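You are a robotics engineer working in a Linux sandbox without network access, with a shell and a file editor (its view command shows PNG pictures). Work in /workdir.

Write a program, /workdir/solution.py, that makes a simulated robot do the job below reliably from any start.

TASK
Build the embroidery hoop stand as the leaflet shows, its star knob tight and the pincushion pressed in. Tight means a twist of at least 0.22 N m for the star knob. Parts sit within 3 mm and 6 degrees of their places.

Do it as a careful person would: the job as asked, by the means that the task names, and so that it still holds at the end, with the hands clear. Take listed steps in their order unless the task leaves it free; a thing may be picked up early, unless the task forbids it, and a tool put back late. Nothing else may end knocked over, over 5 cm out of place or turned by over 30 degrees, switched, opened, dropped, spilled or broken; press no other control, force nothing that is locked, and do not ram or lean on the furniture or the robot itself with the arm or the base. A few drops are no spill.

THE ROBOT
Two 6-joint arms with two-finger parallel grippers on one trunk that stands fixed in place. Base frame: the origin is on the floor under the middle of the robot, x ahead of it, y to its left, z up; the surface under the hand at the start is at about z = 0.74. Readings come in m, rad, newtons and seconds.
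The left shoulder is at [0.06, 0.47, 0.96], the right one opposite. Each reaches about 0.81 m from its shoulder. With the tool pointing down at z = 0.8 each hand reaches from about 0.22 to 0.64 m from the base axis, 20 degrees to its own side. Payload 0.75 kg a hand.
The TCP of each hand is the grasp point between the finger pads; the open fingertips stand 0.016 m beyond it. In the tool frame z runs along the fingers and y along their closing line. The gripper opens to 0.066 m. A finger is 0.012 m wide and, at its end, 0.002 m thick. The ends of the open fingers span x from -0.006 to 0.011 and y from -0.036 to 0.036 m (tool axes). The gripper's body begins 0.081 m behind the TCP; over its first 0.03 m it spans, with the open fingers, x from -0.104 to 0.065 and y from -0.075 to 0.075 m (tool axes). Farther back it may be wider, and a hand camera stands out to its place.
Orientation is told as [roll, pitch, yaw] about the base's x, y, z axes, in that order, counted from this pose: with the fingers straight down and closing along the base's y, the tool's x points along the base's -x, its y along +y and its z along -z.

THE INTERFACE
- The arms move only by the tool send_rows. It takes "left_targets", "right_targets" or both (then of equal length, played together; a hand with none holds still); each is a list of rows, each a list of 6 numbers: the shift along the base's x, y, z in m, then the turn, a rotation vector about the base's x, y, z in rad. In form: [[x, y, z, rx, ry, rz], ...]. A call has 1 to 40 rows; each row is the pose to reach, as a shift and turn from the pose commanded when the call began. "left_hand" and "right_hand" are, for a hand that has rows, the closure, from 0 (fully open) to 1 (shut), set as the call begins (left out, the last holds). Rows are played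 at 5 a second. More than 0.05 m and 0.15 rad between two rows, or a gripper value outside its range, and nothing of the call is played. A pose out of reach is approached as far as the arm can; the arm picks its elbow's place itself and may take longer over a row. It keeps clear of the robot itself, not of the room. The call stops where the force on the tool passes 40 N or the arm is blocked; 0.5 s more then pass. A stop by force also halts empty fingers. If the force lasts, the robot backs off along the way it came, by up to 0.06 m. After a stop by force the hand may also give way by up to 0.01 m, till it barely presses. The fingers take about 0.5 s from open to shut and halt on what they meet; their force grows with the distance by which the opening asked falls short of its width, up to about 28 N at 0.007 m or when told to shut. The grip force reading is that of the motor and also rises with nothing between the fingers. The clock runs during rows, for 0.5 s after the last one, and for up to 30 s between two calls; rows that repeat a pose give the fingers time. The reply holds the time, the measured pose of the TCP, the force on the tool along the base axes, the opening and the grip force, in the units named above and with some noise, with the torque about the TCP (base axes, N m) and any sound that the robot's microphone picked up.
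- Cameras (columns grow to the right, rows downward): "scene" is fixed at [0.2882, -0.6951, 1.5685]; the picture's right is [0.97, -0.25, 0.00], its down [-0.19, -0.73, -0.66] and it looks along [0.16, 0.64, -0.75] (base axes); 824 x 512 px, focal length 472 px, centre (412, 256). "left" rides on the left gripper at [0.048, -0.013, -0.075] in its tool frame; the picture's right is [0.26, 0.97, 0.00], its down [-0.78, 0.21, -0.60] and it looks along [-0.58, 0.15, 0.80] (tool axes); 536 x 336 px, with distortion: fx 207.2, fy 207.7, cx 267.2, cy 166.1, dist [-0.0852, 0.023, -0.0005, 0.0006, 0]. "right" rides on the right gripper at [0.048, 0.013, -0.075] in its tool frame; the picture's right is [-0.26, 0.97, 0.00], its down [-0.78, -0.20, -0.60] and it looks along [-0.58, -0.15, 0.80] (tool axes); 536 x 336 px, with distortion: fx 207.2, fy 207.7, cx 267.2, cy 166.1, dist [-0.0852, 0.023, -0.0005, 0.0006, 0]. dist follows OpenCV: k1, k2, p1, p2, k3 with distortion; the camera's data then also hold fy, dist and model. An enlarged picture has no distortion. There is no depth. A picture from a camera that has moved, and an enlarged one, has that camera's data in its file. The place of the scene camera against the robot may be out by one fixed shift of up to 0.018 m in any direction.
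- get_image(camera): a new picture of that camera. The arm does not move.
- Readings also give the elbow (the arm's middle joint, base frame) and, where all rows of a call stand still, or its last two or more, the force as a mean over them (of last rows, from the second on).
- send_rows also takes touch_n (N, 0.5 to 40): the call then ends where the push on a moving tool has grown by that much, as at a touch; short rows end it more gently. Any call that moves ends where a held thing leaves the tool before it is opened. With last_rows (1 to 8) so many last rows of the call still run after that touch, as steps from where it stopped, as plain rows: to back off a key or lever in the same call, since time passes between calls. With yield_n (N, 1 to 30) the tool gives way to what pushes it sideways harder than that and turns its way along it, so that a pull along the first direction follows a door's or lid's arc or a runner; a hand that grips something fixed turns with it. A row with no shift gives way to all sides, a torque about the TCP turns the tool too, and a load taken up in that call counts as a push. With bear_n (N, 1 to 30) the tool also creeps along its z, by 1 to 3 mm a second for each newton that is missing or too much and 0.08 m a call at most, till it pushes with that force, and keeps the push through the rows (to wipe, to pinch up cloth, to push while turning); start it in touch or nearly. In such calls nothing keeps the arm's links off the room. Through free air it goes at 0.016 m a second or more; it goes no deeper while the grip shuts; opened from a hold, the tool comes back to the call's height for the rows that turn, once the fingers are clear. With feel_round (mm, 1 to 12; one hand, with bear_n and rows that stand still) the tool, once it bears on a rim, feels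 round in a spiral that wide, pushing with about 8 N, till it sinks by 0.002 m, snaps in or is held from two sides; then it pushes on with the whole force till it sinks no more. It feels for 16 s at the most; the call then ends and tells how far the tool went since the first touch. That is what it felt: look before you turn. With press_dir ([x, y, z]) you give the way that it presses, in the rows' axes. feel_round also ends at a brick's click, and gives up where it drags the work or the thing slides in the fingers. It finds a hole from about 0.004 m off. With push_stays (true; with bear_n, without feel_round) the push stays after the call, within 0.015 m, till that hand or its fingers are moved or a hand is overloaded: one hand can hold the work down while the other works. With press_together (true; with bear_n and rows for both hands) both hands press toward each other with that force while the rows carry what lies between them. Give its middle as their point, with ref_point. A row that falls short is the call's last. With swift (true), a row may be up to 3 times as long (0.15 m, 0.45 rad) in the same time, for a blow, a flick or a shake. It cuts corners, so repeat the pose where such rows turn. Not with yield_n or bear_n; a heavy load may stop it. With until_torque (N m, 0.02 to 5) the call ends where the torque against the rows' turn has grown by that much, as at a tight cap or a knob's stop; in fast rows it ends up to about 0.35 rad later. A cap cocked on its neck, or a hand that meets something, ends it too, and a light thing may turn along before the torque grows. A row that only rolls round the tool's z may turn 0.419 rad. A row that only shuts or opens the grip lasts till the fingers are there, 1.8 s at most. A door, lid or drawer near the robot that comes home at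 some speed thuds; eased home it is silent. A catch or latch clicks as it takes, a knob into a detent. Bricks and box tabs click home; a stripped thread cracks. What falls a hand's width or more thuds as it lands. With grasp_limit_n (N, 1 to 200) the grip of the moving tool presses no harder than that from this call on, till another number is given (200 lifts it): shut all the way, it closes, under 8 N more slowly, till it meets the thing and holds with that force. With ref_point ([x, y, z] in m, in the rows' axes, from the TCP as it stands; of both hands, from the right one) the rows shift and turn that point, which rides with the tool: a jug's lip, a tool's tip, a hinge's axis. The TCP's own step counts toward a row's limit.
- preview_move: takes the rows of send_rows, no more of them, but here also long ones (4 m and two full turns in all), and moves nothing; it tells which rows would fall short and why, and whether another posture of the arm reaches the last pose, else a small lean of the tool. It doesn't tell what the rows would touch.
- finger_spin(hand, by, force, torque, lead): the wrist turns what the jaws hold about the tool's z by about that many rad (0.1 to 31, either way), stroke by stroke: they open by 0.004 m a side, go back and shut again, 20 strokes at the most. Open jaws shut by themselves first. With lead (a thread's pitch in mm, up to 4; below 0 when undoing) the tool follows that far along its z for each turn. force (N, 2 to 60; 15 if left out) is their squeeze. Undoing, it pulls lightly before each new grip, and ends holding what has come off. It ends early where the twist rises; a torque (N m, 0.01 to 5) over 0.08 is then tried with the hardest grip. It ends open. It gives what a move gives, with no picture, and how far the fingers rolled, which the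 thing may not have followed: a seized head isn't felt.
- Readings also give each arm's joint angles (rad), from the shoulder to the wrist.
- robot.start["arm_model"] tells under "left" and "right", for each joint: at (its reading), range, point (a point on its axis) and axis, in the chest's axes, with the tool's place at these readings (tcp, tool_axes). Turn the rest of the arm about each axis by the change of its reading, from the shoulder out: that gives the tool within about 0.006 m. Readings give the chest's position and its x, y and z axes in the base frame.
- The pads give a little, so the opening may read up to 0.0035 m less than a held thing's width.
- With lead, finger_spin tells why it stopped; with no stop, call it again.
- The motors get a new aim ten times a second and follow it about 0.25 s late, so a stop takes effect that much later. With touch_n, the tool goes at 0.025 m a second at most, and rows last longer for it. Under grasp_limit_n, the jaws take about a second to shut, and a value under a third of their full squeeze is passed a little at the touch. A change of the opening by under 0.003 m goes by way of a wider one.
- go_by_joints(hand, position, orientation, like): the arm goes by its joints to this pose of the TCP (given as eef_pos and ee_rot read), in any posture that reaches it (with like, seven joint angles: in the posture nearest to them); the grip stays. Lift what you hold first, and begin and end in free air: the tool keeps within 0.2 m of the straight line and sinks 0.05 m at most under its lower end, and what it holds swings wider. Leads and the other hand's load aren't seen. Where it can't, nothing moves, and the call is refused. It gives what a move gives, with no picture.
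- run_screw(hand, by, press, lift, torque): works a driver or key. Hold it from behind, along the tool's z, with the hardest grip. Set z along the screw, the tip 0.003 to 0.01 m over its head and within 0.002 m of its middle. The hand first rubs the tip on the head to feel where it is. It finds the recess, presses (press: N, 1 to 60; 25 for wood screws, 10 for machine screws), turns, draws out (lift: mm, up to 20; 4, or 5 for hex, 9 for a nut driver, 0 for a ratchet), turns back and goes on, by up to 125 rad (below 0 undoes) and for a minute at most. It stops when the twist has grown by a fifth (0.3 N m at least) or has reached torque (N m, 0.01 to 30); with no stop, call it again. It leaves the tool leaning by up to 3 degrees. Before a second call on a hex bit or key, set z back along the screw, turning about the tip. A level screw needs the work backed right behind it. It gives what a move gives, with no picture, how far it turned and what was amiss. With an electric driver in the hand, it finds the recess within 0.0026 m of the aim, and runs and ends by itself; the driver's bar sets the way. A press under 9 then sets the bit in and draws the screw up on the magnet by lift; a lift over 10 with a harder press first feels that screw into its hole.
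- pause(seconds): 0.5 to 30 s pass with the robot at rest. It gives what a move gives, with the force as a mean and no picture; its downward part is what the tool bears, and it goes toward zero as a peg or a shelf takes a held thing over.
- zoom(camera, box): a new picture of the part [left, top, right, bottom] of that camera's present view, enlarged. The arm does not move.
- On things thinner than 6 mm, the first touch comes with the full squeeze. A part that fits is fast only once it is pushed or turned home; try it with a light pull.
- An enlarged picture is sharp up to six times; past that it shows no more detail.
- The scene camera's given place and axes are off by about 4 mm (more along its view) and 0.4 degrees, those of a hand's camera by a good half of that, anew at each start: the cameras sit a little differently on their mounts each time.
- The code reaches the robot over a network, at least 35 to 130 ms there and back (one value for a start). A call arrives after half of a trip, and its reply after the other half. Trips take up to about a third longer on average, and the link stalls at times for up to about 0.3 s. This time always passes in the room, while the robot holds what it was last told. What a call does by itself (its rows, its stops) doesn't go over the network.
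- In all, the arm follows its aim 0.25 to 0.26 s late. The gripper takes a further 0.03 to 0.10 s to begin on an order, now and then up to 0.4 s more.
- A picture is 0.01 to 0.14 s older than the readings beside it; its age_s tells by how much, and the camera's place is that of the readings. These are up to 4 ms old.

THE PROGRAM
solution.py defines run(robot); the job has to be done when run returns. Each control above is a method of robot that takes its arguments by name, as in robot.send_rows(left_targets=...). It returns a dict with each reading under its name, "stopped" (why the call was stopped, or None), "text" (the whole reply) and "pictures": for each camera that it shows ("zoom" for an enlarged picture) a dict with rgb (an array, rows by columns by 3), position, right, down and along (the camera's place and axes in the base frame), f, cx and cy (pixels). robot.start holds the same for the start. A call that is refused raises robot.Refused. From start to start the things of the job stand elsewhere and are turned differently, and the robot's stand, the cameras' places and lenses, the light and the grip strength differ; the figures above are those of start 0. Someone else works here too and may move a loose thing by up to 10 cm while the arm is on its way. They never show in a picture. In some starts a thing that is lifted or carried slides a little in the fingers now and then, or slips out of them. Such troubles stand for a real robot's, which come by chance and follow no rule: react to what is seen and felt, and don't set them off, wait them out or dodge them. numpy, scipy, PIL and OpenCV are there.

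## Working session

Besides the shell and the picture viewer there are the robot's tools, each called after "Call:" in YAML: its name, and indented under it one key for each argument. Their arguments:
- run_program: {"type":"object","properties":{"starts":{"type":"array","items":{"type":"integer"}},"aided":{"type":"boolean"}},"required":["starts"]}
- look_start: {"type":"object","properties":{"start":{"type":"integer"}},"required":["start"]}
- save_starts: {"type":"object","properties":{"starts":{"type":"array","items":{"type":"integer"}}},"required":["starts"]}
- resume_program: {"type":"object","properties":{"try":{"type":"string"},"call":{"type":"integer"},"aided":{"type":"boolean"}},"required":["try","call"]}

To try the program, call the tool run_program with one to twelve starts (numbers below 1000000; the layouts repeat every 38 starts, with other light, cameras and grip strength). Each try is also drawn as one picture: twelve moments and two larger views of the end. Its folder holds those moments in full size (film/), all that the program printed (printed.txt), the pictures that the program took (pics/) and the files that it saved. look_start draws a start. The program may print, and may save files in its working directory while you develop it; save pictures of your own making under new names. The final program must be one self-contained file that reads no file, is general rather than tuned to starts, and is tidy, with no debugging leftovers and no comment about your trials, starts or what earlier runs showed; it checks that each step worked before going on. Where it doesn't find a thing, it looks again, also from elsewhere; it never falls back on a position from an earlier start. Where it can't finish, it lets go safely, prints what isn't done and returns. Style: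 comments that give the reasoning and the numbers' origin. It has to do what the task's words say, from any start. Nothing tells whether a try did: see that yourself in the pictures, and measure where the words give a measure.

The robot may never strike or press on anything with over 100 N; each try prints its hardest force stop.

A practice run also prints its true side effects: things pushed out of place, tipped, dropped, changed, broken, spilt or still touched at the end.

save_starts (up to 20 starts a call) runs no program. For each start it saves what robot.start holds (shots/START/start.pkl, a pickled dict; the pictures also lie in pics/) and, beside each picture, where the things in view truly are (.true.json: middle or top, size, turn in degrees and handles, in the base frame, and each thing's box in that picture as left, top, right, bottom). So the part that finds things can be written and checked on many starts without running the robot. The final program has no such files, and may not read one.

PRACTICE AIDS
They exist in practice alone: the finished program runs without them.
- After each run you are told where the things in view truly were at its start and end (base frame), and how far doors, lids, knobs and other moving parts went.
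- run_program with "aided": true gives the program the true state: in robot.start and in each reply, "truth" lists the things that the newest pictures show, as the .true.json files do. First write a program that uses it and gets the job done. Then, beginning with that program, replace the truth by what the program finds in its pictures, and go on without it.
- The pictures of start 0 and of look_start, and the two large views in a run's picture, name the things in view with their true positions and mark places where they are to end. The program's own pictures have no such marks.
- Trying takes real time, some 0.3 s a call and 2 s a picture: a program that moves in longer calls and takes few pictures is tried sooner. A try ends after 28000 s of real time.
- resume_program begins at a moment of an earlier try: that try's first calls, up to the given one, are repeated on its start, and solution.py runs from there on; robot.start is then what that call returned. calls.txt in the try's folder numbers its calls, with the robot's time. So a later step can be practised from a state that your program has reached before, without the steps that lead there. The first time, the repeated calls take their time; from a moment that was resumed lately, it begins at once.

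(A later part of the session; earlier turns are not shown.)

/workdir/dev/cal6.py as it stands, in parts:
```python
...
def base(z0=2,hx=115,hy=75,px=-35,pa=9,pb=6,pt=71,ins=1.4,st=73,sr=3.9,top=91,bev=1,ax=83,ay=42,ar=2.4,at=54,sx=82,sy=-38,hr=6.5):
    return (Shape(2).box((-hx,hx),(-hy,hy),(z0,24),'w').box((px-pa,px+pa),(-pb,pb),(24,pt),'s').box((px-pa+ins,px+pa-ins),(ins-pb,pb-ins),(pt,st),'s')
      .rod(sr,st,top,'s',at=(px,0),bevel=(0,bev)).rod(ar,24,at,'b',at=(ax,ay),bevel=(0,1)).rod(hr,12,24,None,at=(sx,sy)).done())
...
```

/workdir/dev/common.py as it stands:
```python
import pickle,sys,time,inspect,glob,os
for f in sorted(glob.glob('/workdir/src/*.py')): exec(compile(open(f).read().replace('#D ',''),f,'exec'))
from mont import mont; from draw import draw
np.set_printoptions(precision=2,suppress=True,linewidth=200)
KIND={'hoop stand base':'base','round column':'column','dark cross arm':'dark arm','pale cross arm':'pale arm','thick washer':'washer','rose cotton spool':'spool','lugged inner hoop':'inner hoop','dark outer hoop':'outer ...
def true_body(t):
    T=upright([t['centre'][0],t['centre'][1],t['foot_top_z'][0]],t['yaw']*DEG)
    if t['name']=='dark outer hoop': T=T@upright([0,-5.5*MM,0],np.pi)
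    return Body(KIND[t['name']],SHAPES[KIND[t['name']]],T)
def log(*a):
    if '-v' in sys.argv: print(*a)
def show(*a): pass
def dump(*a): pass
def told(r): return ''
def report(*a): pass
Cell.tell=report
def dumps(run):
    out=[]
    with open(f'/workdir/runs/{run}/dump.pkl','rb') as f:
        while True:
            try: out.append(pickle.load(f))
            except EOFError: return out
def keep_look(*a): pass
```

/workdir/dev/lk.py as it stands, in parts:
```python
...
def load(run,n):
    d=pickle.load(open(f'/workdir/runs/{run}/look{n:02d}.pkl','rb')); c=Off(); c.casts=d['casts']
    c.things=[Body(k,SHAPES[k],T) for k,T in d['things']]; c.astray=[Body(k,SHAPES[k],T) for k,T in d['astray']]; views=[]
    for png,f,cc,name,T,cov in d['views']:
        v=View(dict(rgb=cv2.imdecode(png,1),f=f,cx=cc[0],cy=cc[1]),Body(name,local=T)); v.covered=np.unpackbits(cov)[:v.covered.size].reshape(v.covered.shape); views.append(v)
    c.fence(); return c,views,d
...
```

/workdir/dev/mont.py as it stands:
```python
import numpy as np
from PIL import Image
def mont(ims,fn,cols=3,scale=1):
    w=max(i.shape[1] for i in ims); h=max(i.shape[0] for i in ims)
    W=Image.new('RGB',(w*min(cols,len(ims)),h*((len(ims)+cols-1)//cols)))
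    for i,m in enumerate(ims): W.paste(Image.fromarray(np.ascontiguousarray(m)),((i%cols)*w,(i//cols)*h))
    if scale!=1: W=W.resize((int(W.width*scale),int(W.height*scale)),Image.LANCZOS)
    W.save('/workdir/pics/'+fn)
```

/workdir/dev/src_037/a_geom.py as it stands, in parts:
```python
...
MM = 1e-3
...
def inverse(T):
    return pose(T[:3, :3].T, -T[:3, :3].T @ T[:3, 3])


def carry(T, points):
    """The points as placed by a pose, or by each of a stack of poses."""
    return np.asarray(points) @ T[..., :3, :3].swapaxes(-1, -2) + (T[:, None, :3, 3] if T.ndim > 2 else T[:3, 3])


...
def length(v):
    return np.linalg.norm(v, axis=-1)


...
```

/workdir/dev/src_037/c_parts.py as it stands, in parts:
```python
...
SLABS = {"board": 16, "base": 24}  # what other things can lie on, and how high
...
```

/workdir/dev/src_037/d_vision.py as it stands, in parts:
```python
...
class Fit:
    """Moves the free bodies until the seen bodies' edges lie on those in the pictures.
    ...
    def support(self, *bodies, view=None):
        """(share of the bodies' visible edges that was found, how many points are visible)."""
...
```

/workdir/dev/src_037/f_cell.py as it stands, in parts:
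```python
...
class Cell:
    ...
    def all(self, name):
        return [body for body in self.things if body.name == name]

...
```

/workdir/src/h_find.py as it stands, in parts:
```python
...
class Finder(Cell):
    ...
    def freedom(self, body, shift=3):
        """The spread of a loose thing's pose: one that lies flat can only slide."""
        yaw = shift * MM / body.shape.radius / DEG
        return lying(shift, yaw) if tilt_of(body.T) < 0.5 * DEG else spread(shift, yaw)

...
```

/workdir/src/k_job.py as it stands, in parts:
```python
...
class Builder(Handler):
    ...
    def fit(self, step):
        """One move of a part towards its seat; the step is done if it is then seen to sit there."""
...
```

View /workdir/runs/040_start90/film.png

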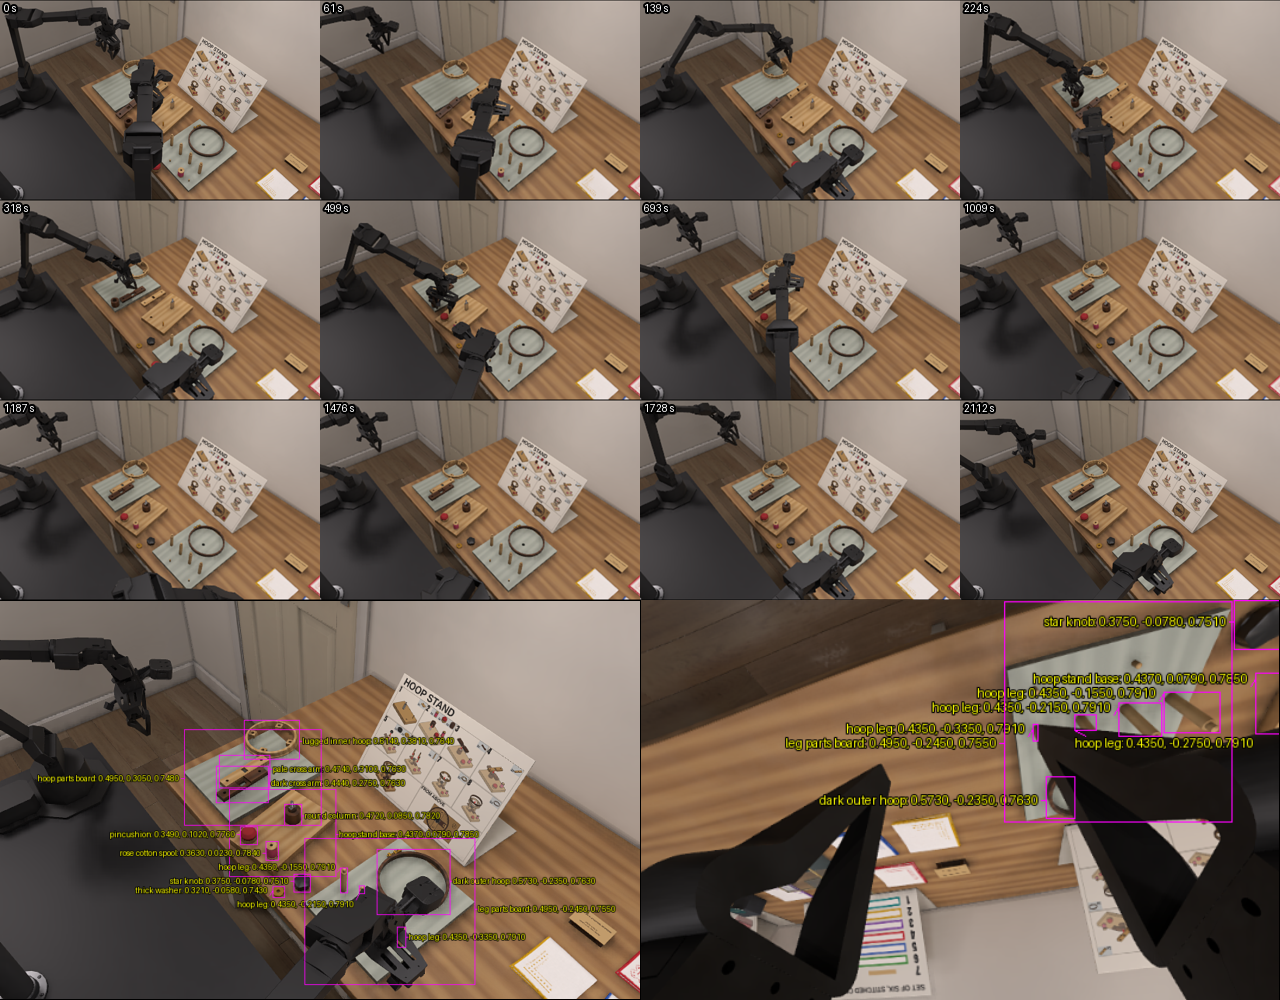

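```bash
cd /workdir; cat src/i_plan.py
```

```text
# ---------------------------------------------------------------- choosing hands, grips and places

class Grip:
    """A way to hold a part: hold is the tool's pose in the part's frame."""

    def __init__(self, at, bearing, width, tilt, cost=0.0, skew=0, spare=10):
        """at (mm) is where the fingers pinch and how low their tips go; skew turns the jaws against the part."""
        R = tool_pose(0, bearing * DEG, tilt * DEG)[:3, :3] @ turn(EZ * skew * DEG)
        z, x0, x1, _, _ = FINGER[0]
        lowest = min(R[2] @ (x0, 0, z), R[2] @ (x1, 0, z))
        self.hold = pose(R, (at - np.r_[R[:2] @ ((x0 + x1) / 2, 0, z - 3), lowest]) * MM)
        self.width = width * MM
        self.widest = (width + 12 * abs(np.sin(skew * DEG))) / np.cos(skew * DEG) * MM  # the pads are 12 mm wide
        self.opening = max(self.width + spare * MM, self.widest + 0.6 * spare * MM)  # the least that gets round it
        self.cost = cost


def grips(name, sites, tilts, skews=(0,)):
    """The grips at sites (place, bearing, width, cost) in which the open gripper clears the part itself."""
    found = [Grip(np.array(at), bearing, width, tilt, cost + (tilt / 30) ** 2, skew)  # leaning fingers bear on less
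             for at, bearing, width, cost in sites for tilt in tilts for skew in skews]
    return [grip for grip in found if grip.opening < OPEN
            and SHAPES[name].distance(carry(grip.hold, gripper_skin(round(grip.opening / MM))[:, :3])).min() > 0]


@functools.lru_cache(None)
def rough_grips(name, skew):
    """Grips from all round, and askew: good enough to carry a part, though not to fit it."""
    sites = [((0, 0, z), 0, 14, 0) for z in range(12, 75, 12)] if name == "leg" else SITES[name]
    kit = grips(name, sites, range(-150, 151, 15), {skew, -skew})
    for grip in kit:
        grip.cost = length(carry(grip.hold, TIPS) - SHAPES[name].centre) / (20 * MM)
    return kit


def rim_sites(radius, angles, height, width):
    return [(radius * heading(a * DEG) + height * EZ, a + side, width, 0) for a in angles for side in (90, -90)]


# Beside the notch, where an arm is whole; farther out or less deep only if need be.
ARM_SITES = [((x, 0, z), bearing, 32, (x > 30) + (z > 2)) for x in (28, 42) for z in (2, 7) for bearing in (0, 180)]
SITES = {
    "base": [((*POST, 30), a, 18 if a % 180 else 12, 0) for a in range(0, 360, 90)],
    "spool": [((0, 0, 18), 0, 25.5, 0)],
    "pincushion": [((0, 0, 16), 0, 39.5, 0)],
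    "column": [((0, 0, 16), 0, 41.6, 0)],
    "dark arm": ARM_SITES,
    "pale arm": ARM_SITES,
    "washer": [((0, 0, 1.2), 0, 27.2, 0)],
    "knob": [((0, 0, 6.5), 0, 37, 0)],
    "leg": [((0, 0, 45), 0, 14, 0)],
    "inner hoop": rim_sites(72.5, (25, 45, 65), 5, 7),
    "outer hoop": rim_sites(79.9, range(-60, 241, 15), 6, 6.2),
}
GRIPS = {name: grips(name, sites, range(-40, 41, 10) if "hoop" in name else (*range(-80, 81, 10), -55, -45, 45, 55))
         for name, sites in SITES.items()}
# The one grip in which the wrist can spin the knob: upright, and on its axis.
SPINNING = Grip(np.array([0, 0, 6]), 0, 37, 0)
SPINNING.hold[:2, 3] = 0
# Round the outer hoop's clamp, with the jaws wide open; fingers that lean over the ring have to stay farther out.
CLAMP_GRIPS = [Grip(np.array([0, -93 - 10 * max(np.tan(lean * DEG), 0), 3]), -90 * k, 21.6, k * lean, (lean / 30) ** 2, spare=32)
               for lean in range(-40, 51, 10) for k in (1, -1)]
# How many turns about its axis leave a part as it was; the others count as round.
FOLDS = {"base": 1, "dark arm": 2, "pale arm": 2, "inner hoop": 4, "outer hoop": 1}
EYES = {"dark arm": 3.5, "pale arm": 10.5, "washer": 3}  # flat parts with a hole in the middle, and half way up that
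ROLLERS = ("spool", "pincushion", "column", "knob", "leg")  # these can rest on their sides
REGRIP_COST = 4.0  # as much as leaning the fingers by 60 degrees
ELBOW_ROOM = {"board": 8, "dark arm": 25, "pale arm": 25}  # mm beside the base; fingers get at the others with 14
STROKE = 2.75  # rad each way, within the wrist's roll
BACK_OFF = pose(at=-0.06 * EZ)  # takes one hand's fingers clear of the other's
UPRIGHT_REACH = 0.565  # from the shoulder: upper arm and forearm, less room for corrections

Options = collections.namedtuple("Options", "kit cost tools")  # cost and tool pose for each hand and each grip of the kit
Carry = collections.namedtuple("Carry", "cost hand grip pick put seat")
NO_CARRY = Carry(np.inf, *[None] * 5)


class Seat(Body):
    """Where a part is to go (mm).

    gates are the heights above that at which it meets a tip or a rim. short is
    the height at which the fingers have to let go, and slack how high it may
    come to rest.
    """

    span = 0  # how far from the part's axis its gates lie, if one can catch without the others

    def __init__(self, on, at, gates=(), yaw=0.0, short=0, slack=2, attitude=np.eye(4)):
        super().__init__("seat", local=upright(np.multiply(at, MM), yaw) @ attitude, parent=on)
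        self.gates, self.short, self.slack = np.multiply(gates, MM), short * MM, slack * MM
        self.headroom = max(self.gates, default=0) - self.short + 10 * MM


def alike(part, T):
    """The poses that cannot be told from T."""
    n = FOLDS.get(part.name, 24)
    return np.array([T @ upright(0, 2 * np.pi * k / n) for k in range(n)])


def nearest_alike(part, T, near):
    step = 2 * np.pi / FOLDS.get(part.name, 1e6)
    M = T[:3, :3].T @ near[:3, :3]
    return T @ upright(0, step * round(np.arctan2(M[1, 0] - M[0, 1], M[0, 0] + M[1, 1]) / step))


def overturned(part):
    return part.parent is None and STEEPEST.get(part.name) == 180 and tilt_of(part.T) > 80 * DEG


def flip(part):
    """What turns the part end over end."""
    return pose(turn(EX * np.pi), 2 * part.shape.centre[2] * EZ)


def way_out(tools):
    """The direction nearest to upward in which open fingers slide off a part."""
    closing = tools[..., :3, 1]
    return unit(EZ - closing * closing[..., 2:])


def sliding(move, shift, extra_cost):
    """The carry in which the tool only shifts from where it picks."""
    put = shifted(move.pick, shift)
    return move._replace(cost=move.cost + extra_cost + move.hand.strain(put[None])[0], put=put)


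def gaps(shape, poses, other):
    """The distance of the shape, at each of a stack of poses, from another body."""
    relative, small, large = inverse(other.T) @ poses, shape, other.shape
    if small.radius > large.radius:
        relative, small, large = np.linalg.inv(relative), large, small
    return large.distance(carry(relative, small.few).reshape(-1, 3)).reshape(-1, len(small.few)).min(1)


class Planner(Finder):
    """Works out which hand takes a thing, how, and by way of which places."""

    def __init__(self, robot):
        super().__init__(robot)
        self.fumbles = []  # tool poses at which a grip has failed
        self.brushing = False  # whether the gripper may graze things, as a last resort

    def rate(self, hand, tools, width, obstacles):
        """The cost of going to each of the tool poses with the jaws this far open, and away again."""
        out, skin = way_out(tools), gripper_skin(round(width / MM))
        if self.brushing:  # by no more than the pictures may be wrong
            skin = skin * [1, 1, 1, 0] - [0, 0, 0, 1.5 * MM]
        cost = hand.strain(tools) + 0.5 * hand.strain(shifted(tools, 15 * MM * out)) \
            + np.where(np.abs(tools[:, 2, 1]) < 0.55, 6 * tools[:, 2, 1] ** 2, np.inf)
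        for fumble in self.fumbles:  # rather try 20 degrees or 25 mm from there
            cost += 1.5 * np.exp(-(((tools - fumble) * [2, 2, 2, 40]) ** 2).sum((1, 2)))
        for lift in (0, 0.02, 0.05, 0.09):
            live = np.flatnonzero(cost < np.inf)
            if not len(live) or not obstacles:
                break
            above = hand.raised(shifted(tools[live], min(lift, 0.05) * out[live]), max(lift - 0.05, 0))
            room = self.clearance(above, skin, obstacles)
            cost[live] += np.where(room > 0, 0.5 * np.exp(-np.abs(room) / (4 * MM)), np.inf)
            if lift == 0:  # better where the jaws can also open wide
                cost[live] += self.clearance(above, gripper_skin(round(width / MM) + 12), obstacles) < 0
        return cost

    def options(self, part, seat=None, roughly=False, kit=None):
        """For each hand and grip, the cost and the best tool pose with the part on the seat, or where it is.

        Roughly, only the arms' reach is looked at.
        """
        T, headroom = (shifted(seat.T, seat.short * EZ), seat.headroom) if seat else (part.T, 0)
        kit, obstacles = kit or GRIPS[part.name], [] if roughly else self.standing(part)
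        tools = alike(part, T)[None] @ np.array([grip.hold for grip in kit])[:, None]
        flat = tools.reshape(-1, 4, 4)
        cost = np.array([self.rate(hand, flat, kit[-1].opening, obstacles) + 0.5 * hand.strain(shifted(flat, headroom * EZ))
                         for hand in self.hands]).reshape(2, len(kit), -1)
        if seat is None and part.parent in self.hands:
            cost[:] = np.inf
            cost[self.hands.index(part.parent), [grip is part.parent.grip for grip in kit]] = 0
        return Options(kit, cost.min(2), tools[np.arange(len(kit)), cost.argmin(2)])

    def pickings(self, part):
        """The options for taking a part; one with like ends that lies on its side can be stood on either."""

        def cost(local):
            part.local = local
            return (self.options(part).cost + [grip.cost for grip in GRIPS[part.name]]).min()

        if part.name in ("spool", "column", "washer", "leg") and part.parent is None and tilt_of(part.T) > 55 * DEG:
            part.local = min(part.local, part.local @ flip(part), key=cost)
        return self.options(part)

    def any_way_up(self, part):
        """The options for taking a part, by its foot if it is overturned."""
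        return self.options(part, Seat(part, 0, attitude=flip(part)) if overturned(part) else None)

    def best_carry(self, source, target, seat):
        """The best hand and grip that two sets of options share."""
        cost = source.cost + target.cost + [grip.cost for grip in source.kit]
        h, g = np.unravel_index(cost.argmin(), cost.shape)
        return Carry(cost[h, g], self.hands[h], source.kit[g], source.tools[h, g], target.tools[h, g], seat)

    def on_table(self, P):
        """How far each set of points lies within each side of the part of the table that is known to be there and clear."""
        known = np.vstack([board.points for board in self.all("board")])
        x, y = P[..., 0], P[..., 1]
        return np.stack([x - self.brink[0] - self.brink[1] * y, known[:, 0].max() - x,
                         y - known[:, 1].min() + 0.05, known[:, 1].max() + 0.05 - y], -1).min(-2)

    def room_to_slide(self, part, T, shifts):
        """How much room there is round the part after each shift from T; none at all if something is in the way."""
        near = [body for body in self.standing(part) if body.points[:, 2].max() > part.points[:, 2].min() + 3 * MM
                and gaps(part.shape, T[None], body)[0] < length(shifts).max() + 25 * MM]
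        ways = shifted(T, np.linspace(0 * shifts, shifts, 5) + 2 * MM * EZ)
        inside = self.on_table(ways[:, :, None] @ np.r_[part.shape.centre, 1]).min(2) - 30 * MM * (part.name in ROLLERS)
        room = np.min([[gaps(part.shape, stage, body) for stage in ways] for body in near] + [inside], 0)
        return np.where((room > np.minimum(room[0], 0) - MM).all(0), room[-1], -np.inf)

    def rests(self, part, avoid=(), tilt=0.0):
        """Free places where the part can be set down: an upright leg needs a hole, the others level ground."""
        others = self.standing(part) + list(avoid)
        if part.name == "leg" and not tilt:
            seats = [Seat(on, at, [TENONS["leg"]]) for on, at in self.holes]
            return [seat for seat in seats if all(length(leg.T[:3, 3] - seat.T[:3, 3]) > 10 * MM for leg in self.all("leg"))]
        R = turn(EX * tilt)
        attitude = pose(R, (0, -R[1, 2] * part.shape.centre[2], -(part.shape.points @ R[2]).min()))
        places = grid(np.linspace(0.25, 0.62, 24), np.linspace(-0.55, 0.55, 68), [TABLE_Z] * (3 if part.name in FOLDS else 1))
        yaws = np.random.default_rng(0).integers(8, size=len(places)) * 45 * DEG + yaw_of(self.all("board")[0].T)
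        spots = np.array(list(map(upright, places, yaws)))
        core = carry(spots, carry(attitude, part.shape.few) * [0.75, 0.75, 0] + 10 * MM * EZ)  # the rest may overhang
        free = self.on_table(core).min(1) > (30 if tilt else 10) * MM
        for body in sorted(others, key=lambda body: body.name not in SLABS):
            upon = (body.distance(core.reshape(-1, 3)).reshape(len(spots), -1).max(1) < -5 * MM) \
                & (body.name in SLABS and body not in avoid)
            spots[upon, 2, 3] += SLABS.get(body.name, 0) * MM
            room = ELBOW_ROOM.get(part.name, 14) + 5 if body in avoid else 14
            free &= upon | (gaps(part.shape, spots @ attitude, body) > room * MM)
        return [Seat(None, T[:3, 3] / MM, yaw=yaw_of(T), attitude=attitude) for T in spots[free]]

    def cheapest(self, rests, move_to, best=NO_CARRY):
        """The best of the moves to the rests, looking closely only at those that are roughly good."""
        for move in sorted((move_to(rest, True) for rest in rests), key=lambda move: move.cost)[:150]:
            if move.cost + 0.5 < best.cost:
                best = min(best, move_to(move.seat, False), key=lambda move: move.cost)
        return best

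    def plan(self, part, seat, regrip_cost=REGRIP_COST):
        """The first carry of the cheapest way to the seat, if need be by way of a resting place."""
        source, target = self.pickings(part), self.options(part, seat)
        direct = self.best_carry(source, target, seat)

        def by_way_of(rest, roughly):
            between = self.options(part, rest, roughly)
            first = self.best_carry(source, between, rest)
            return first._replace(cost=first.cost + regrip_cost + self.best_carry(between, target, seat).cost)

        if direct.cost <= regrip_cost + source.cost.min() + target.cost.min():
            return direct
        return self.cheapest(self.rests(part), by_way_of, direct)

    def plan_aside(self, part, avoid):
        """The carry to a resting place clear of the base's poses to avoid, if it can be within reach of the post's hand."""
        source, post = self.pickings(part), carry([*self.all("base"), *avoid][-1].T, np.r_[POST, 0] * MM)
        nearer = np.argmin([length(hand.shoulder - post) for hand in self.hands])

        def aside(rest, roughly):
            there = self.options(part, rest, roughly)
            move, onward = self.best_carry(source, there, rest), there.cost[nearer] + [grip.cost for grip in there.kit]
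            return move._replace(cost=move.cost + onward.min(initial=2 * REGRIP_COST) + 3 * abs(rest.T[1, 3]))

        move = self.cheapest(self.rests(part, avoid), aside)
        stuck = move.cost == np.inf and part.parent in self.hands  # from wherever it is put, it can be taken anew
        return self.plan_aside(part, ()) if stuck and avoid else move

    def plan_rescue(self, part, seat, kit):
        """The carry that takes a part by any grip of the kit, and lays it down where it can be taken to the seat."""
        few = (self.options(part, kit=kit).cost + [grip.cost for grip in kit]).min(0).argsort()[:6]
        source = self.options(part, kit=[kit[g] for g in few])
        if source.cost.min() == np.inf:
            return NO_CARRY
        onward = [grip.cost for grip in GRIPS[part.name]] + (self.options(part, seat).cost.clip(0, 20) if seat else np.zeros(1))

        def laid(rest, roughly):
            move = self.best_carry(source, self.options(part, rest, roughly, source.kit), rest)
            return move._replace(cost=move.cost + (self.options(part, rest, roughly).cost + onward).min())

        tilts = [90] if part.name == "leg" else [0, 90] if part.name in ROLLERS else [0] if "hoop" in part.name else [0, 180]
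        return self.cheapest([rest for tilt in tilts for rest in self.rests(part, self.all("base"), tilt * DEG)], laid)

    def plan_roll(self, part):
        """The carry that draws a lying part off what it has rolled against, with the fingertips astride it."""
        r = GRIPS[part.name][0].width / MM / 2
        kit = [Grip(np.array([-0.8 * r * k, 0, share * part.shape.high[2] / MM]), 0, 1.2 * r, k * tilt, spare=0)
               for share in (0.2, 0.45, 0.7) for k in (1, -1) for tilt in range(60, 121, 15)]
        source, shifts = self.options(part, kit=kit), grid(*[np.arange(-40, 41, 10) * MM] * 2, [0])
        shifts = shifts[(self.room_to_slide(part, part.T, shifts) > -MM) & (length(shifts) > 15 * MM)]

        def rolled(goal, roughly):
            move = self.best_carry(source, self.options(part, goal, roughly, kit), goal)
            onward = self.options(part, goal, roughly, rough_grips(part.name, 0)[::2]).cost
            return sliding(move, (goal.T - part.T)[:3, 3] - 2 * MM * EZ, onward.min())

        return self.cheapest([Seat(None, shift / MM, attitude=part.T) for shift in shifts], rolled)

    def plan_slide(self, base, for_spinning):
        """The base's way to where its post is within reach, and the parts that lie in that way.

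        The knob can only be spun by a hand that stands upright over the post.
        Beyond that, the less either hand has to lean its fingers, the better.
        """
        moves = grid(np.arange(-0.2, 0.011, 0.01), np.arange(-0.1, 0.101, 0.005), [0], [0], [0], np.arange(-28, 29, 14) * DEG)
        post = base.T @ pose(at=np.r_[POST, 0] * MM)
        reach = np.array([length((post[:3, 3] + moves[:, :3] - hand.root)[:, :2]) for hand in self.hands])
        cost = for_spinning * 1000 * np.maximum(reach - UPRIGHT_REACH, 0).min(0) \
            + 200 * (np.maximum(reach - 0.54, 0) ** 2).sum(0) + length(moves * [10, 10, 0, 0, 0, 3]) + (length(moves) > MM)
        ways = np.array([[nudged(post, k * move) for move in moves] for k in (0.35, 0.7, 1)]) @ inverse(post) @ base.T
        margins = np.minimum(self.on_table(base.points) - MM, 5 * MM)
        cost[(self.on_table(carry(ways[-1], base.shape.few)) < margins).any(1)] = np.inf
        crowded = {}
        for body in self.standing(base):
            wanted = min(ELBOW_ROOM.get(body.name, 14) * MM, gaps(base.shape, base.T[None], body)[0] - MM)
            crowded[body] = np.min([gaps(base.shape, stage, body) for stage in ways], 0) < wanted
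            cost[crowded[body]] += REGRIP_COST if body.name in GRIPS else np.inf
        best = cost.argmin()
        #D log('slide', moves[best], 'cost %.1f' % cost[best], 'reach', reach[:, best], [b.name for b in crowded if crowded[b][best]])
        return [Body("base", base.shape, T) for T in (base.T, *ways[:, best])], [body for body in crowded if crowded[body][best]]

    def plan_spin(self, knob):
        """The upright grip on the knob, with the wrist wound back for a stroke."""
        tools = alike(knob, upright(knob.T[:3, 3])) @ SPINNING.hold
        hand = min(self.hands, key=lambda hand: hand.strain(tools).min())
        tool = tools[np.abs(hand.joints_for(tools)[:, 5] + STROKE).argmin()]
        return Carry(hand.strain(tools).min(), hand, SPINNING, tool, tool, None)

    def plan_hold(self, handle, motion=np.eye(4), kit=None):
        """How to hold the base by its post, or by a part on it, all through a motion."""
        kit = kit or GRIPS[handle.name]
        tools = (alike(handle, handle.T)[:, None] @ np.array([grip.hold for grip in kit])).reshape(-1, 4, 4)
        cost = np.array([self.rate(hand, tools, kit[-1].opening, self.standing(handle)) + hand.strain(motion @ tools)
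                         for hand in self.hands]) + np.resize([grip.cost for grip in kit], len(tools))
        h, i = np.unravel_index(cost.argmin(), cost.shape)
        return Carry(cost[h, i], self.hands[h], kit[i % len(kit)], tools[i], motion @ tools[i], None)

    def plan_handover(self, part, seat):
        """The carries of one hand that lifts the part, by its foot if it is overturned, and of the other that takes it over."""
        kit, giving, picks = self.any_way_up(part)
        taking = self.options(part, seat).cost if seat else np.full_like(giving, np.inf)
        taking = taking.clip(0, REGRIP_COST) if overturned(part) else taking  # the right way up, it can be set down
        giving, taking = (cost + [grip.cost for grip in kit] for cost in (giving, taking))
        shut, wide = gripper_skin(round(kit[0].width / MM))[::2], gripper_skin(66)[::2]
        best = NO_CARRY, None
        for h, (giver, taker) in enumerate((self.hands, self.hands[::-1])):
            places = grid([0.34, 0.42], [1.04, 1.12, 1.2], range(30, 121, 30), range(30, 91, 15), range(0, 360, 45))
            takes = np.array([tool_pose((x, 0, z), np.sign(giver.shoulder[1]) * bearing * DEG, tilt * DEG) @ upright(0, roll * DEG)
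                              for x, z, bearing, tilt, roll in places])
            reaching = taker.strain(takes) + taker.strain(takes @ BACK_OFF)
            takes, reaching = takes[reaching < 4], reaching[reaching < 4]
            pairs = sorted(np.ndenumerate(giving[h][:, None] + taking[1 - h]), key=lambda pair: pair[1])
            for ((g, k), least), spun in itertools.product(pairs, alike(part, np.eye(4))):
                if least + 0.5 >= best[0].cost:
                    break
                facing = inverse(part.T @ spun @ kit[k].hold) @ picks[h, g]  # the giver, in the taker's axes
                room = (cdist(carry(facing, shut[:, :3]), wide[:, :3]) - shut[:, 3:] - wide[:, 3]).min()
                if room > 5 * MM:
                    offers = takes @ facing
                    cost = least + 20 * MM / room + reaching + giver.strain(offers) + giver.strain(offers @ BACK_OFF)
                    i = cost.argmin()
                    if cost[i] < best[0].cost:
                        best = Carry(cost[i], giver, kit[g], picks[h, g], offers[i], None), Carry(0, taker, kit[k], takes[i], None, None)
        return best

    def plan_shove(self, part):
        """The carry that draws a flat part into the open or within reach, by shut fingertips in its eye."""
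        if part.name not in EYES or part.parent or abs(part.T[2, 2]) < 0.7 or self.any_way_up(part).cost.min() < 4:
            return NO_CARRY
        eye, floor, yaw = carry(part.T, EYES[part.name] * MM * EZ), part.points[:, 2].min(), yaw_of(part.T)
        height = part.shape.high[2] / MM - EYES[part.name] if overturned(part) else EYES[part.name]
        start = Seat(None, eye / MM - height * EZ, yaw=yaw)
        # The tips go in deepest along a slot's long side.
        pokes = [Grip((height - 1.5) * EZ, 90 * (part.name == "pale arm") + skew, 0, tilt, min(abs(skew) / 10, 3) + (tilt / 21) ** 2, spare=0)
                 for skew in (range(-80, 81, 20) if part.name in FOLDS else [0]) for tilt in range(-30, 71, 10)]
        source = self.options(part, start, kit=pokes)
        shifts = grid(*[np.arange(-100, 101, 5) * MM] * 2, [0])
        level = upright((*eye[:2], floor), yaw)
        room = self.room_to_slide(part, level, shifts)
        reach = np.min([length((eye + shifts - hand.root)[:, :2]) for hand in self.hands], 0)
        lack = 200 * np.maximum(22 * MM - room, 0) + 60 * np.maximum(reach - 0.6, 0) + 20 * length(shifts)
        goals = {Seat(None, shifts[i] / MM, attitude=level): lack[i] for i in lack.argsort()[:80]}

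        def shoved(goal, roughly):
            move = self.best_carry(source, self.options(part, goal, roughly, pokes), goal)
            onward = self.options(part, goal, roughly).cost + [grip.cost for grip in GRIPS[part.name]]
            return sliding(move, (goal.T - start.T)[:3, 3], goals[goal] + onward.min())

        return self.cheapest(goals, shoved)
```

```bash
cd /workdir; cat dev/lk3.py; cat dev/lk3.sh; grep -n -A14 "def keep_look" dev/devlib.py; sed -n 175,215p src/b_shape.py; tail -3 runs/040_start90/log.txt | cut -c1-300; sed -n '/def brink/,/^    def [a-z]/p' src/g_evidence.py;  sed -n '/def explain/,/^    def [a-z]/p' src/g_evidence.py
```

```text
"""Take a known thing out of a saved look, and see whether the general search finds it."""
from lk2 import *
HOMES.clear()
def cases():
    out=[]; seen=collections.Counter()
    for f in sorted(glob.glob('/workdir/runs/025_*/look*.pkl')):
        run,n=f.split('/')[-2],int(f[-6:-4]); d=pickle.load(open(f,'rb')); c=Off(); c.things=[Body(k,SHAPES[k],T) for k,T in d['things']]
        for i,(name,at,tilt) in [(None,(d['name'],*t)) for t in target(c,d)[-1:]]+list(enumerate((b.name,b.centre,tilt_of(b.T)/DEG) for b in c.things)):
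            key=(run,name,tuple((at/.02).round()),d['radius']>.15)
            if name in ('board','base','peg') or np.abs(at-d['centre'])[:2].max()>.75*d['radius'] or seen[key]>=(1 if tilt<20 and i is not None else 3): continue
            if i is not None and (name in ('column','washer','dark arm','pale arm') and at[2]>.78): continue
            seen[key]+=1; out.append((run,n,i,name,at,tilt,d['radius']>.15))
    return out
if __name__=='__main__':
    C=cases(); k=int(sys.argv[1]); names=[a.replace('_',' ') for a in sys.argv[2:] if a!='-v']; res=[]
    for run,n,i,name,at,tilt,wide in [x for x in C if not names or x[3] in names][k::2]:
        c,views,d=load(run,n); c.astray=[]
        if i is not None: c.things.pop(i)
        t=time.time(); b=c.recognise(name,views,ev(c,views,d)); others=[at]+[x[0] for x in target(c,d) if d['name']==name]
        res.append((run[-2:],n,name,round(at[2]*1000),round(tilt),wide,b and round(min(length(b.centre-a) for a in others)/MM),b and round(b.merit,2),time.time()-t))
    pickle.dump(res,open(f'/tmp/lk3_{k}.pkl','wb'))
cd /workdir/dev; export OMP_NUM_THREADS=1; python lk3.py 0 $* & python lk3.py 1 $*; wait
python - <<'F'
import pickle,collections,numpy as np
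R=sum((pickle.load(open(f'/tmp/lk3_{k}.pkl','rb')) for k in (0,1)),[]); G=collections.defaultdict(list)
for r in R: G[r[2],'tilted' if r[4]>20 else 'upright','wide' if r[5] else 'close'].append(r)
for k,rs in sorted(G.items()):
    ok=[r for r in rs if r[6] is not None and r[6]<14]; print(*k,'%d/%d'%(len(ok),len(rs)),'merit %.2f'%np.mean([r[7] for r in ok] or 0),' '.join('%s:%d z%d%s'%(r[0],r[1],r[3],'' if r[6] is None else '(FALSE %d %.2f)'%r[6:8]) for r in rs if r not in ok)[:200])
print('total',sum(r[6] is not None and r[6]<14 for r in R),len(R),'false',sum(r[6] is not None and r[6]>=14 for r in R),'time %.1f'%np.mean([r[8] for r in R]))
F
85:def keep_look(c,name,views,centre,radius,top):
86-    NLOOK[0]+=1
87-    pickle.dump(dict(name=name,centre=centre,radius=radius,top=top,casts=c.casts,things=[(b.name,b.T) for b in c.standing()],astray=[(b.name,b.T) for b in c.astray],truth=LAST.get('truth'),
88-      views=[(cv2.imencode('.png',v.rgb)[1],v.f,v.c,v.camera.name,v.camera.T,np.packbits(v.covered>0)) for v in views]),open('look%02d.pkl'%NLOOK[0],'wb'))
89-    tr=[t for t in LAST.get('truth') or [] if KIND[t['name']]==name and all(length(b.centre-t['centre'])>.03 for b in c.all(name))]
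90-    log('  LOOK',NLOOK[0],'truth',[(t['centre'],t['tilt']) for t in tr][-2:],'base diff',[(c.all('base')[0].centre-t['centre'])*1000 for t in LAST.get('truth') or [] if KIND[t['name']]=='base' and c.all('base')][-1:])
            d = self.distance(P[live] + t[live, None] * way[live]) - margin
            hidden[live[d < 0]] = True
            t[live] += np.maximum(d, (0.5 + 0.15 * step) * MM)
            live = live[(d >= 0) & (t[live] < end[live])]
        return hidden


class Body:
    """Something with a pose in its parent's frame, or in the room's if it has none."""

    def __init__(self, name, shape=None, local=np.eye(4), parent=None, margin=0.0):
        self.name, self.shape, self.local, self.parent = name, shape, local, parent
        self.home = local  # where on its parent it was put
        self.margin = margin  # how much larger than its shape it may look
        self.plain = 0.56  # true matches bear out 0.6 to 0.8 of the edges, false ones up to 0.5

    @property
    def T(self):
        return self.local if self.parent is None else self.parent.T @ self.local

    @property
    def centre(self):
        return carry(self.T, self.shape.centre)

    @property
    def points(self):
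        return carry(self.T, self.shape.points)

    def chain(self):
        return [self] + (self.parent.chain() if self.parent else [])

    def attach(self, parent, T=None):
        """Let it ride on another body, or on none, from where it is or from the pose T."""
        T = self.T if T is None else T
        self.parent = parent
        self.home = self.local = T if parent is None else inverse(parent.T) @ T

    def distance(self, P):
        return self.shape.distance(carry(inverse(self.T), P))


   orient left 0.64 293 [ 0.34 -0.48 -0.11  0.1   0.08 -0.  ] [1.21 1.21 1.21 0.35 0.35 0.35]
GAVE UP Lost('out of dev time') ['dark arm']
END 2112.0 calls 959 pics 458 cpu 375 10:46:56 mem 528
    def brink(self):
        """The table's front edge, where the wood begins, as (x at y = 0, slope)."""
        lines, y = grid(np.arange(0.2, 0.42, 2 * MM), np.arange(-0.2, 0.2, 0.005)), np.arange(-0.45, 0.45, 0.01)
        P = (lines[:, :1] + lines[:, 1:] * y)[..., None] * EX + y[:, None] * EY + TABLE_Z * EZ
        wood = [self.paints[self.index(P + k * 12 * MM * EX), list(PAINTS).index("wood")].mean(1) for k in (1, -1)]
        return lines[np.argmax(self.edged(P, 0 * P + EY) * (wood[0] - wood[1]).clip(0))]

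    def spin(self, body):
    def explain(self, body):
        """Take out what a known thing accounts for; a slab becomes a floor for others."""
        around = grid(*[(-self.cell, 0, self.cell)] * 3)
        edges = carry(body.T, np.vstack([body.shape.sharp[:, :3], body.shape.points]))
        self.edges[self.index(edges[:, None] + around)] = 0
        box = grid(*[np.arange(a - self.cell, b + self.cell, self.cell) for a, b in zip(edges.min(0), edges.max(0))])
        self.paints[self.index(box[body.distance(box) < self.cell / 2]), list(PAINTS).index(body.shape.sketch[1][0])] = 0
        if body.name in SLABS:
            self.floor[body.distance(self.columns + 8 * MM * EZ) < -3 * MM] = TABLE_Z + SLABS[body.name] * MM

    def painted(self, shape, R, at):
```

```bash
cd /workdir/dev; cat lk2.py | head -50; python - <<'E'
from common import *
last={}
for d in dumps('040_start90'):
    if d[0]!='truth' or d[2]>700: continue
    for n,p,y,k in d[3]:
        if 'arm' in n and (tuple(p),y)!=last.get(n): last[n]=(tuple(p),y); print(d[2],n,p,y,k)
E
```

```text
"""Recognition on saved looks against truth."""
from lk import *
def target(c,d):
    tb=[t for t in d['truth'] if KIND[t['name']]=='base']
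    things=[(b,min([t for t in d['truth'] if KIND[t['name']]==b.name],key=lambda t:length(b.centre-t['centre']),default=None)) for b in c.things if b.name not in ('peg','outer hoop','board')]
    ds=[b.centre-t['centre'] for b,t in things if t]; m=np.median(ds,0) if ds else 0
    tr=[t for t in d['truth'] if KIND[t['name']]==d['name'] and all(length(b.centre-m-t['centre'])>.02 for b in c.all(d['name']))]
    return [(np.array(t['centre'])+m,t['tilt']) for t in tr if np.abs(np.array(t['centre'])+m-d['centre'])[:2].max()<d['radius']]
def ev(c,views,d):
    centre,radius,top=d['centre'],d['radius'],d['top']
    return c.gather(views, centre - radius, np.r_[centre[:2] + radius, top + 0.02], min(radius / 25, 3 * MM))
if __name__=='__main__':
  for f in sorted(glob.glob(f'/workdir/runs/{sys.argv[1]}/look*.pkl')):
    run,n=f.split('/')[-2],int(f[-6:-4]); c,views,d=load(run,n); tg=target(c,d)
    if not tg or (len(sys.argv)>2 and sys.argv[2]!='-v' and d['name']!=sys.argv[2]) or (run=='025_start52' and n>17) or (run=='025_start41' and n>15): continue
    t=time.time(); b=c.recognise(d['name'],views,ev(c,views,d))
    print(run,n,d['name'],'r %.2f'%d['radius'],'true',(tg[-1][0]*1000).round(),tg[-1][1],'->',b and '%.0f mm tilt %.0f merit %.2f'%(min(length(b.centre-x[0]) for x in tg)/MM,tilt_of(b.T)/DEG,b.merit),'%.0fs'%(time.time()-t),flush=True)
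12.1 dark cross arm [0.412, 0.161, 0.756] 10.0 18
12.1 pale cross arm [0.61, 0.168, 0.756] 10.0 41
268.2 dark cross arm [0.481, 0.221, 0.763] 0.0 0
293.9 pale cross arm [0.559, 0.14, 0.747] 3.0 0
372.3 pale cross arm [0.482, 0.284, 0.763] -180.0 0
393.8 dark cross arm [0.444, 0.275, 0.763] 5.0 0
393.8 pale cross arm [0.474, 0.31, 0.763] -175.0 0
```

```bash
cd /workdir/dev; cat lk.py | head -30; cat > nb.py <<'E'
from lk import *
out=[]
files=sorted(glob.glob('/workdir/runs/0[34][059]_*/look*.pkl'))[int(sys.argv[1])::2]
for f in files:
    run,n=f.split('/')[-2],int(f[-6:-4])
    if n>16: continue
    c,views,d=load(run,n)
    if not d['truth']: continue
    ds=[b.centre-t['centre'] for b in c.things if b.name not in ('peg','outer hoop','board','leg') for t in d['truth'] if KIND[t['name']]==b.name]
    if not ds: continue
    m=np.median(ds,0); base=c.all('base')
    loose=[b for b in c.things if b.name not in SLABS and b.name!='peg' and length(b.centre-d['centre'])<d['radius']+b.shape.radius and not (base and (np.abs(carry(inverse(base[0].T),b.centre))<base[0].shape.high)[:2].all())]
    if not loose: continue
    err=[min([length(b.centre-m-t['centre']) for t in d['truth'] if KIND[t['name']]==b.name],default=-1e-3)/MM for b in loose]
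    t=time.time(); fit=Fit(views,loose,{b:c.freedom(b,1.5) for b in loose},c.things,(2.5,1.2,0.6))
    for b,e in zip(loose,err): out.append((run[:3]+run[9:],n,b.name,round(e),*fit.support(b),d['radius']))
print(len(out),'low-share or moved:')
for o in out:
    if (o[4]<.42 and o[5]>15) or o[3]>7: print('%s %d %s err %d share %.2f vis %d r %.2f'%o)
E
export OMP_NUM_THREADS=1; (python nb.py 0 > /tmp/nb0 & python nb.py 1 > /tmp/nb1; wait); cat /tmp/nb0 /tmp/nb1 | sort | cut -c1-100 | head -70
grep -a -A7 "== drag" ../runs/040_start90/log.txt | cut -c1-200
```

```text
"""Saved look_for views."""
from common import *
class Off(Builder):
    def __init__(s): s.hands=[]; s.no_go=[]; s.done={}; s.holes=[]; s.base=None
def load(run,n):
    d=pickle.load(open(f'/workdir/runs/{run}/look{n:02d}.pkl','rb')); c=Off(); c.casts=d['casts']
    c.things=[Body(k,SHAPES[k],T) for k,T in d['things']]; c.astray=[Body(k,SHAPES[k],T) for k,T in d['astray']]; views=[]
    for png,f,cc,name,T,cov in d['views']:
        v=View(dict(rgb=cv2.imdecode(png,1),f=f,cx=cc[0],cy=cc[1]),Body(name,local=T)); v.covered=np.unpackbits(cov)[:v.covered.size].reshape(v.covered.shape); views.append(v)
    c.fence(); return c,views,d
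def pic(v,bodies=(),size=(400,250)):
    m=(255*(v.rgb/255.)**.7).astype('uint8')
    for b in bodies:
        for u,w in v.project(carry(b.T,b.shape.sharp[::3,:3]))[0]: cv2.circle(m,(int(u),int(w)),1,(0,255,0),-1)
    if v.camera.T[2,1]>0: m=m[::-1,::-1]
    return cv2.resize(m,size,interpolation=cv2.INTER_AREA)
if __name__=='__main__':
    rows=[]
    for a in sys.argv[2:]:
        s,n=a.split(':'); c,views,d=load(f'{sys.argv[1]}_start{s}',int(n)); rows.append(np.hstack([pic(v) for v in (views*4)[:4]]))
    cv2.imwrite('/workdir/pics/a.png',np.vstack(rows)[...,::-1])
03552 11 knob err 13 share 0.12 vis 619 r 0.05
03552 12 knob err 13 share 0.19 vis 194 r 0.17
03552 14 pale arm err 3 share 0.30 vis 771 r 0.11
03552 15 pale arm err 3 share 0.35 vis 724 r 0.11
03552 16 pale arm err 3 share 0.33 vis 771 r 0.11
04090 10 pale arm err 26 share 0.25 vis 293 r 0.20
04090 11 pale arm err 26 share 0.15 vis 643 r 0.11
04090 12 pale arm err 26 share 0.22 vis 262 r 0.20
04090 13 pale arm err 26 share 0.14 vis 673 r 0.11
04090 4 pale arm err 26 share 0.13 vis 708 r 0.11
04090 5 pale arm err 26 share 0.25 vis 320 r 0.23
04090 6 pale arm err 26 share 0.16 vis 663 r 0.11
04090 7 pale arm err 26 share 0.28 vis 312 r 0.20
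04090 8 pale arm err 26 share 0.15 vis 673 r 0.11
04090 9 pale arm err 26 share 0.21 vis 227 r 0.20
66 low-share or moved:
70 low-share or moved:
== drag 4.215788594885102 left tilt 50 call 153 t 365.6
v9   glance base [ 80.5  172.93  80.5  172.93] drift [ 0.18 -0.3   0.05  0.17  0.17  0.01] moved [-0.43  0.67 -0.   -0.06 -0.06  0.09]
       approach lean 0.33 after 0
   at grip [-0.44  1.01 -2.45  0.42  0.08  0.01] open 40
   gripped 17.9 of 18.0 [-0.67  1.13 -2.47  0.36  0.14 -0.09] t 380.4
   dragged [6.03 2.74 0.   0.   0.   0.77] [7.5, -2.7, -0.1]
   dragged [3.22 3.7  0.   0.   0.   1.25] [1.1, 0.6, -0.8]
   dragged [2.12 3.18 0.   0.   0.   1.36] [-0.5, 1.7, 0.1]
```

```bash
cd /workdir; grep -n -i "post" src/c_parts.py; sed -n 1,75p dev/dry.py | cut -c1-260; cat dev/dry.sh
```

```text
5:POST, PIN, SOCKET = (-35, 0), (82, 42), (82, -38)  # places on the base
17:            .rod(3.85, 73, 91.2, "steel", at=POST, bevel=(0, 1))
"""Kinematic dry run of the job on the true layouts (no physics, no pictures)."""
from top import *
import __main__, common
def bodies(s):
    out=[]
    tr=[t for t in truth(s) if t['name'] in KIND]
    for t in tr: out.append(true_body(t)); out[-1].t=t; out[-1].merit=1
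    if s==16: out.append(Body('board',SHAPES['board'],upright((.49,-.30,TABLE_Z),-np.pi/2))); out[-1].t=dict(tilt=0)
    boards=[b for b in out if b.name=='board']
    for b in out:
        if b.t['tilt']>3 and boards:
            best=None; bd=min(boards,key=lambda x:length(x.centre-b.centre)); P=b.shape.points
            for a in np.arange(0,360,3)*DEG:
                R=turn(heading(a)*b.t['tilt']*DEG)@b.T[:3,:3]; Q=P@R.T
                at=np.array(b.t['centre'])-R@b.shape.centre; at[2]=TABLE_Z-Q[:,2].min()
                d=bd.distance(Q+at).min()
                if best is None or d>best[0]: best=d,pose(R,at)
            b.local=best[1]
    return out
class Dry:
    class Refused(Exception): pass
    def __init__(s,start):
        s.start=pickle.load(open(f'/workdir/shots/{start}/start.pkl','rb')); s.r=dict(s.start,stopped=None,text='twist'); s.calls=s.pics=s.t=0
    def T(s,h): return pose(Rotation.from_euler('xyz',s.r[h+'_ee_rot']).as_matrix()@DOWN,s.r[h+'_eef_pos'])
    def send_rows(s,**k):
        s.r=dict(s.r); s.calls+=1
        for h in ('left','right'):
            if h+'_targets' in k:
                rows=np.array(k[h+'_targets']); T=nudged(s.T(h),rows[-1]); s.r['time_s']+=.2*len(rows)+.6
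                s.r[h+'_eef_pos']=T[:3,3]; s.r[h+'_ee_rot']=Rotation.from_matrix(T[:3,:3]@DOWN).as_euler('xyz')
                q=s.hands[h=='right'].joints(T); g=1 if h=='right' else -1; s.r[h+'_joint angles']=[g*q[0],q[1]-.1955,0,q[2]+.1955,g*q[3],q[4],g*q[5]]
                if h+'_hand' in k: s.r[h+'_gripper_width']=OPEN*(1-k[h+'_hand']) if k[h+'_hand']<1 else s.width
        return s.r
    def go_by_joints(s,**k): return s.r
    finger_spin=pause=go_by_joints
Hand.aim=lambda s,q,way=0: s.tool(q)
class B(Builder):
    def glance(s,h,p): s.robot.pics+=1
    def find_skews(s,arms):
        s.look_over(s.the("knob"),s.seat("knob tight")); return np.array([-2,-3])*DEG*(s.attempts["arms square"]<1)
    def watch(s,p,seat,wide=False,play=0): s.robot.pics+=2; return s.offset(p,seat)
    def shut(s,p,m,T): s.robot.width=m.grip.width; super().shut(p,m,T); s.robot.width=0
    def find_again(s,b): pass
    def shove(s,b,*a): super().shove(b,*a); m=a[0]; b.local=m.seat.T; s.story.append('SHOVE %s%.0f %s'%(m.hand.name[0],tilt_of(m.pick@pose(DOWN))/DEG,((m.put-m.pick)[:3,3]/MM).round()))
    def rescue(s,b,*a): s.story.append('RESCUE'); super().rescue(b,*a)
    def insert(s,h,seat): Handler.insert(s,h,seat); h.held.local=inverse(h.T)@nearest_alike(h.held,seat.T,h.held.T)
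    def offer(s,h,seat): Handler.offer(s,h,seat); h.held.local=inverse(h.T)@seat.T
    def turn_clamp(s,p):
        if not s.attempts['clamp in place']: p.local=p.local@upright(0,8*DEG); s.story.append('clamp L0/%.0f'%s.plan_hold(p,kit=CLAMP_GRIPS).cost)
        super().turn_clamp(p); p.attach(p.parent,s.seat('outer hoop').T)
    def press_in(s,p): super().press_in(p); s.done['pincushion pressed']=p
    def stroke(s,h): h.twist(h.q,2.7,0); h.twist(h.q,2.7,0); return s.offset(s.the('knob'),s.seat('knob tight'))[2]<6.5*MM
    def tighten(s,*a): s.story.append('spin %.1f'%s.plan_spin(a[0]).cost); super().tighten(*a)
    def face(s,h,p): s.story.append('HANDOVER '+p.name)
    def recover(s,t): s.story.append('TROUBLE %s'%t); raise Lost('x')
    def carry_out(s,p,m,g=None):
        if m.hand: s.story.append('%s%s %s%.0f/%.0f'%(p.name[:6],'' if m.seat.parent and s.all('base')[0] in m.seat.chain() else '*',m.hand.name[0].upper(),tilt_of(m.grip.hold@pose(DOWN))/DEG,m.cost))
        return super().carry_out(p,m,g)
    def plan_slide(s,b,f):
        r=super().plan_slide(b,f); P=carry(r[0][-1].T,np.r_[POST,0]*MM); s.story.append('slide %s %s'%(twist_between(b.T,r[0][-1].T)[[0,1,5]],np.array([length((P-h.shoulder)[:2]) for h in s.hands]))); return r
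if __name__=='__main__':
  for st in [int(a) for a in sys.argv[1:] if a!='-v']:
    r=Dry(st); r.width=0; c=B(r); r.hands=c.hands; c.story=[]; c.things=bodies(st); c.fence(); c.mark_leg_board(); t=time.time()
    c.brink=np.array([min(min(b.points[:,0].min() for b in c.things)-.003,np.mean([b.centre[0] for b in c.all('board')])-.19),0])
    try: c.build()
    except Lost as e: c.story.append('LOST '+str(e))
    print(st,'t=%.0f calls %d pics %d cpu %.0f:'%(r.r['time_s'],r.calls,r.pics,time.time()-t),', '.join(c.story),flush=True)
cd /workdir/dev; export OMP_NUM_THREADS=1; (python dry.py 0 1 2 3 4 5 6 7 8 9 > /tmp/a 2>&1 &  python dry.py 10 11 12 13 14 15 16 17 18 19 > /tmp/b 2>&1; wait); cat /tmp/a /tmp/b | sed -E 's/, [a-z ]+ [LR][0-9]+\/[012]\b//g; s/calls [0-9]+ pics [0-9]+//'
```

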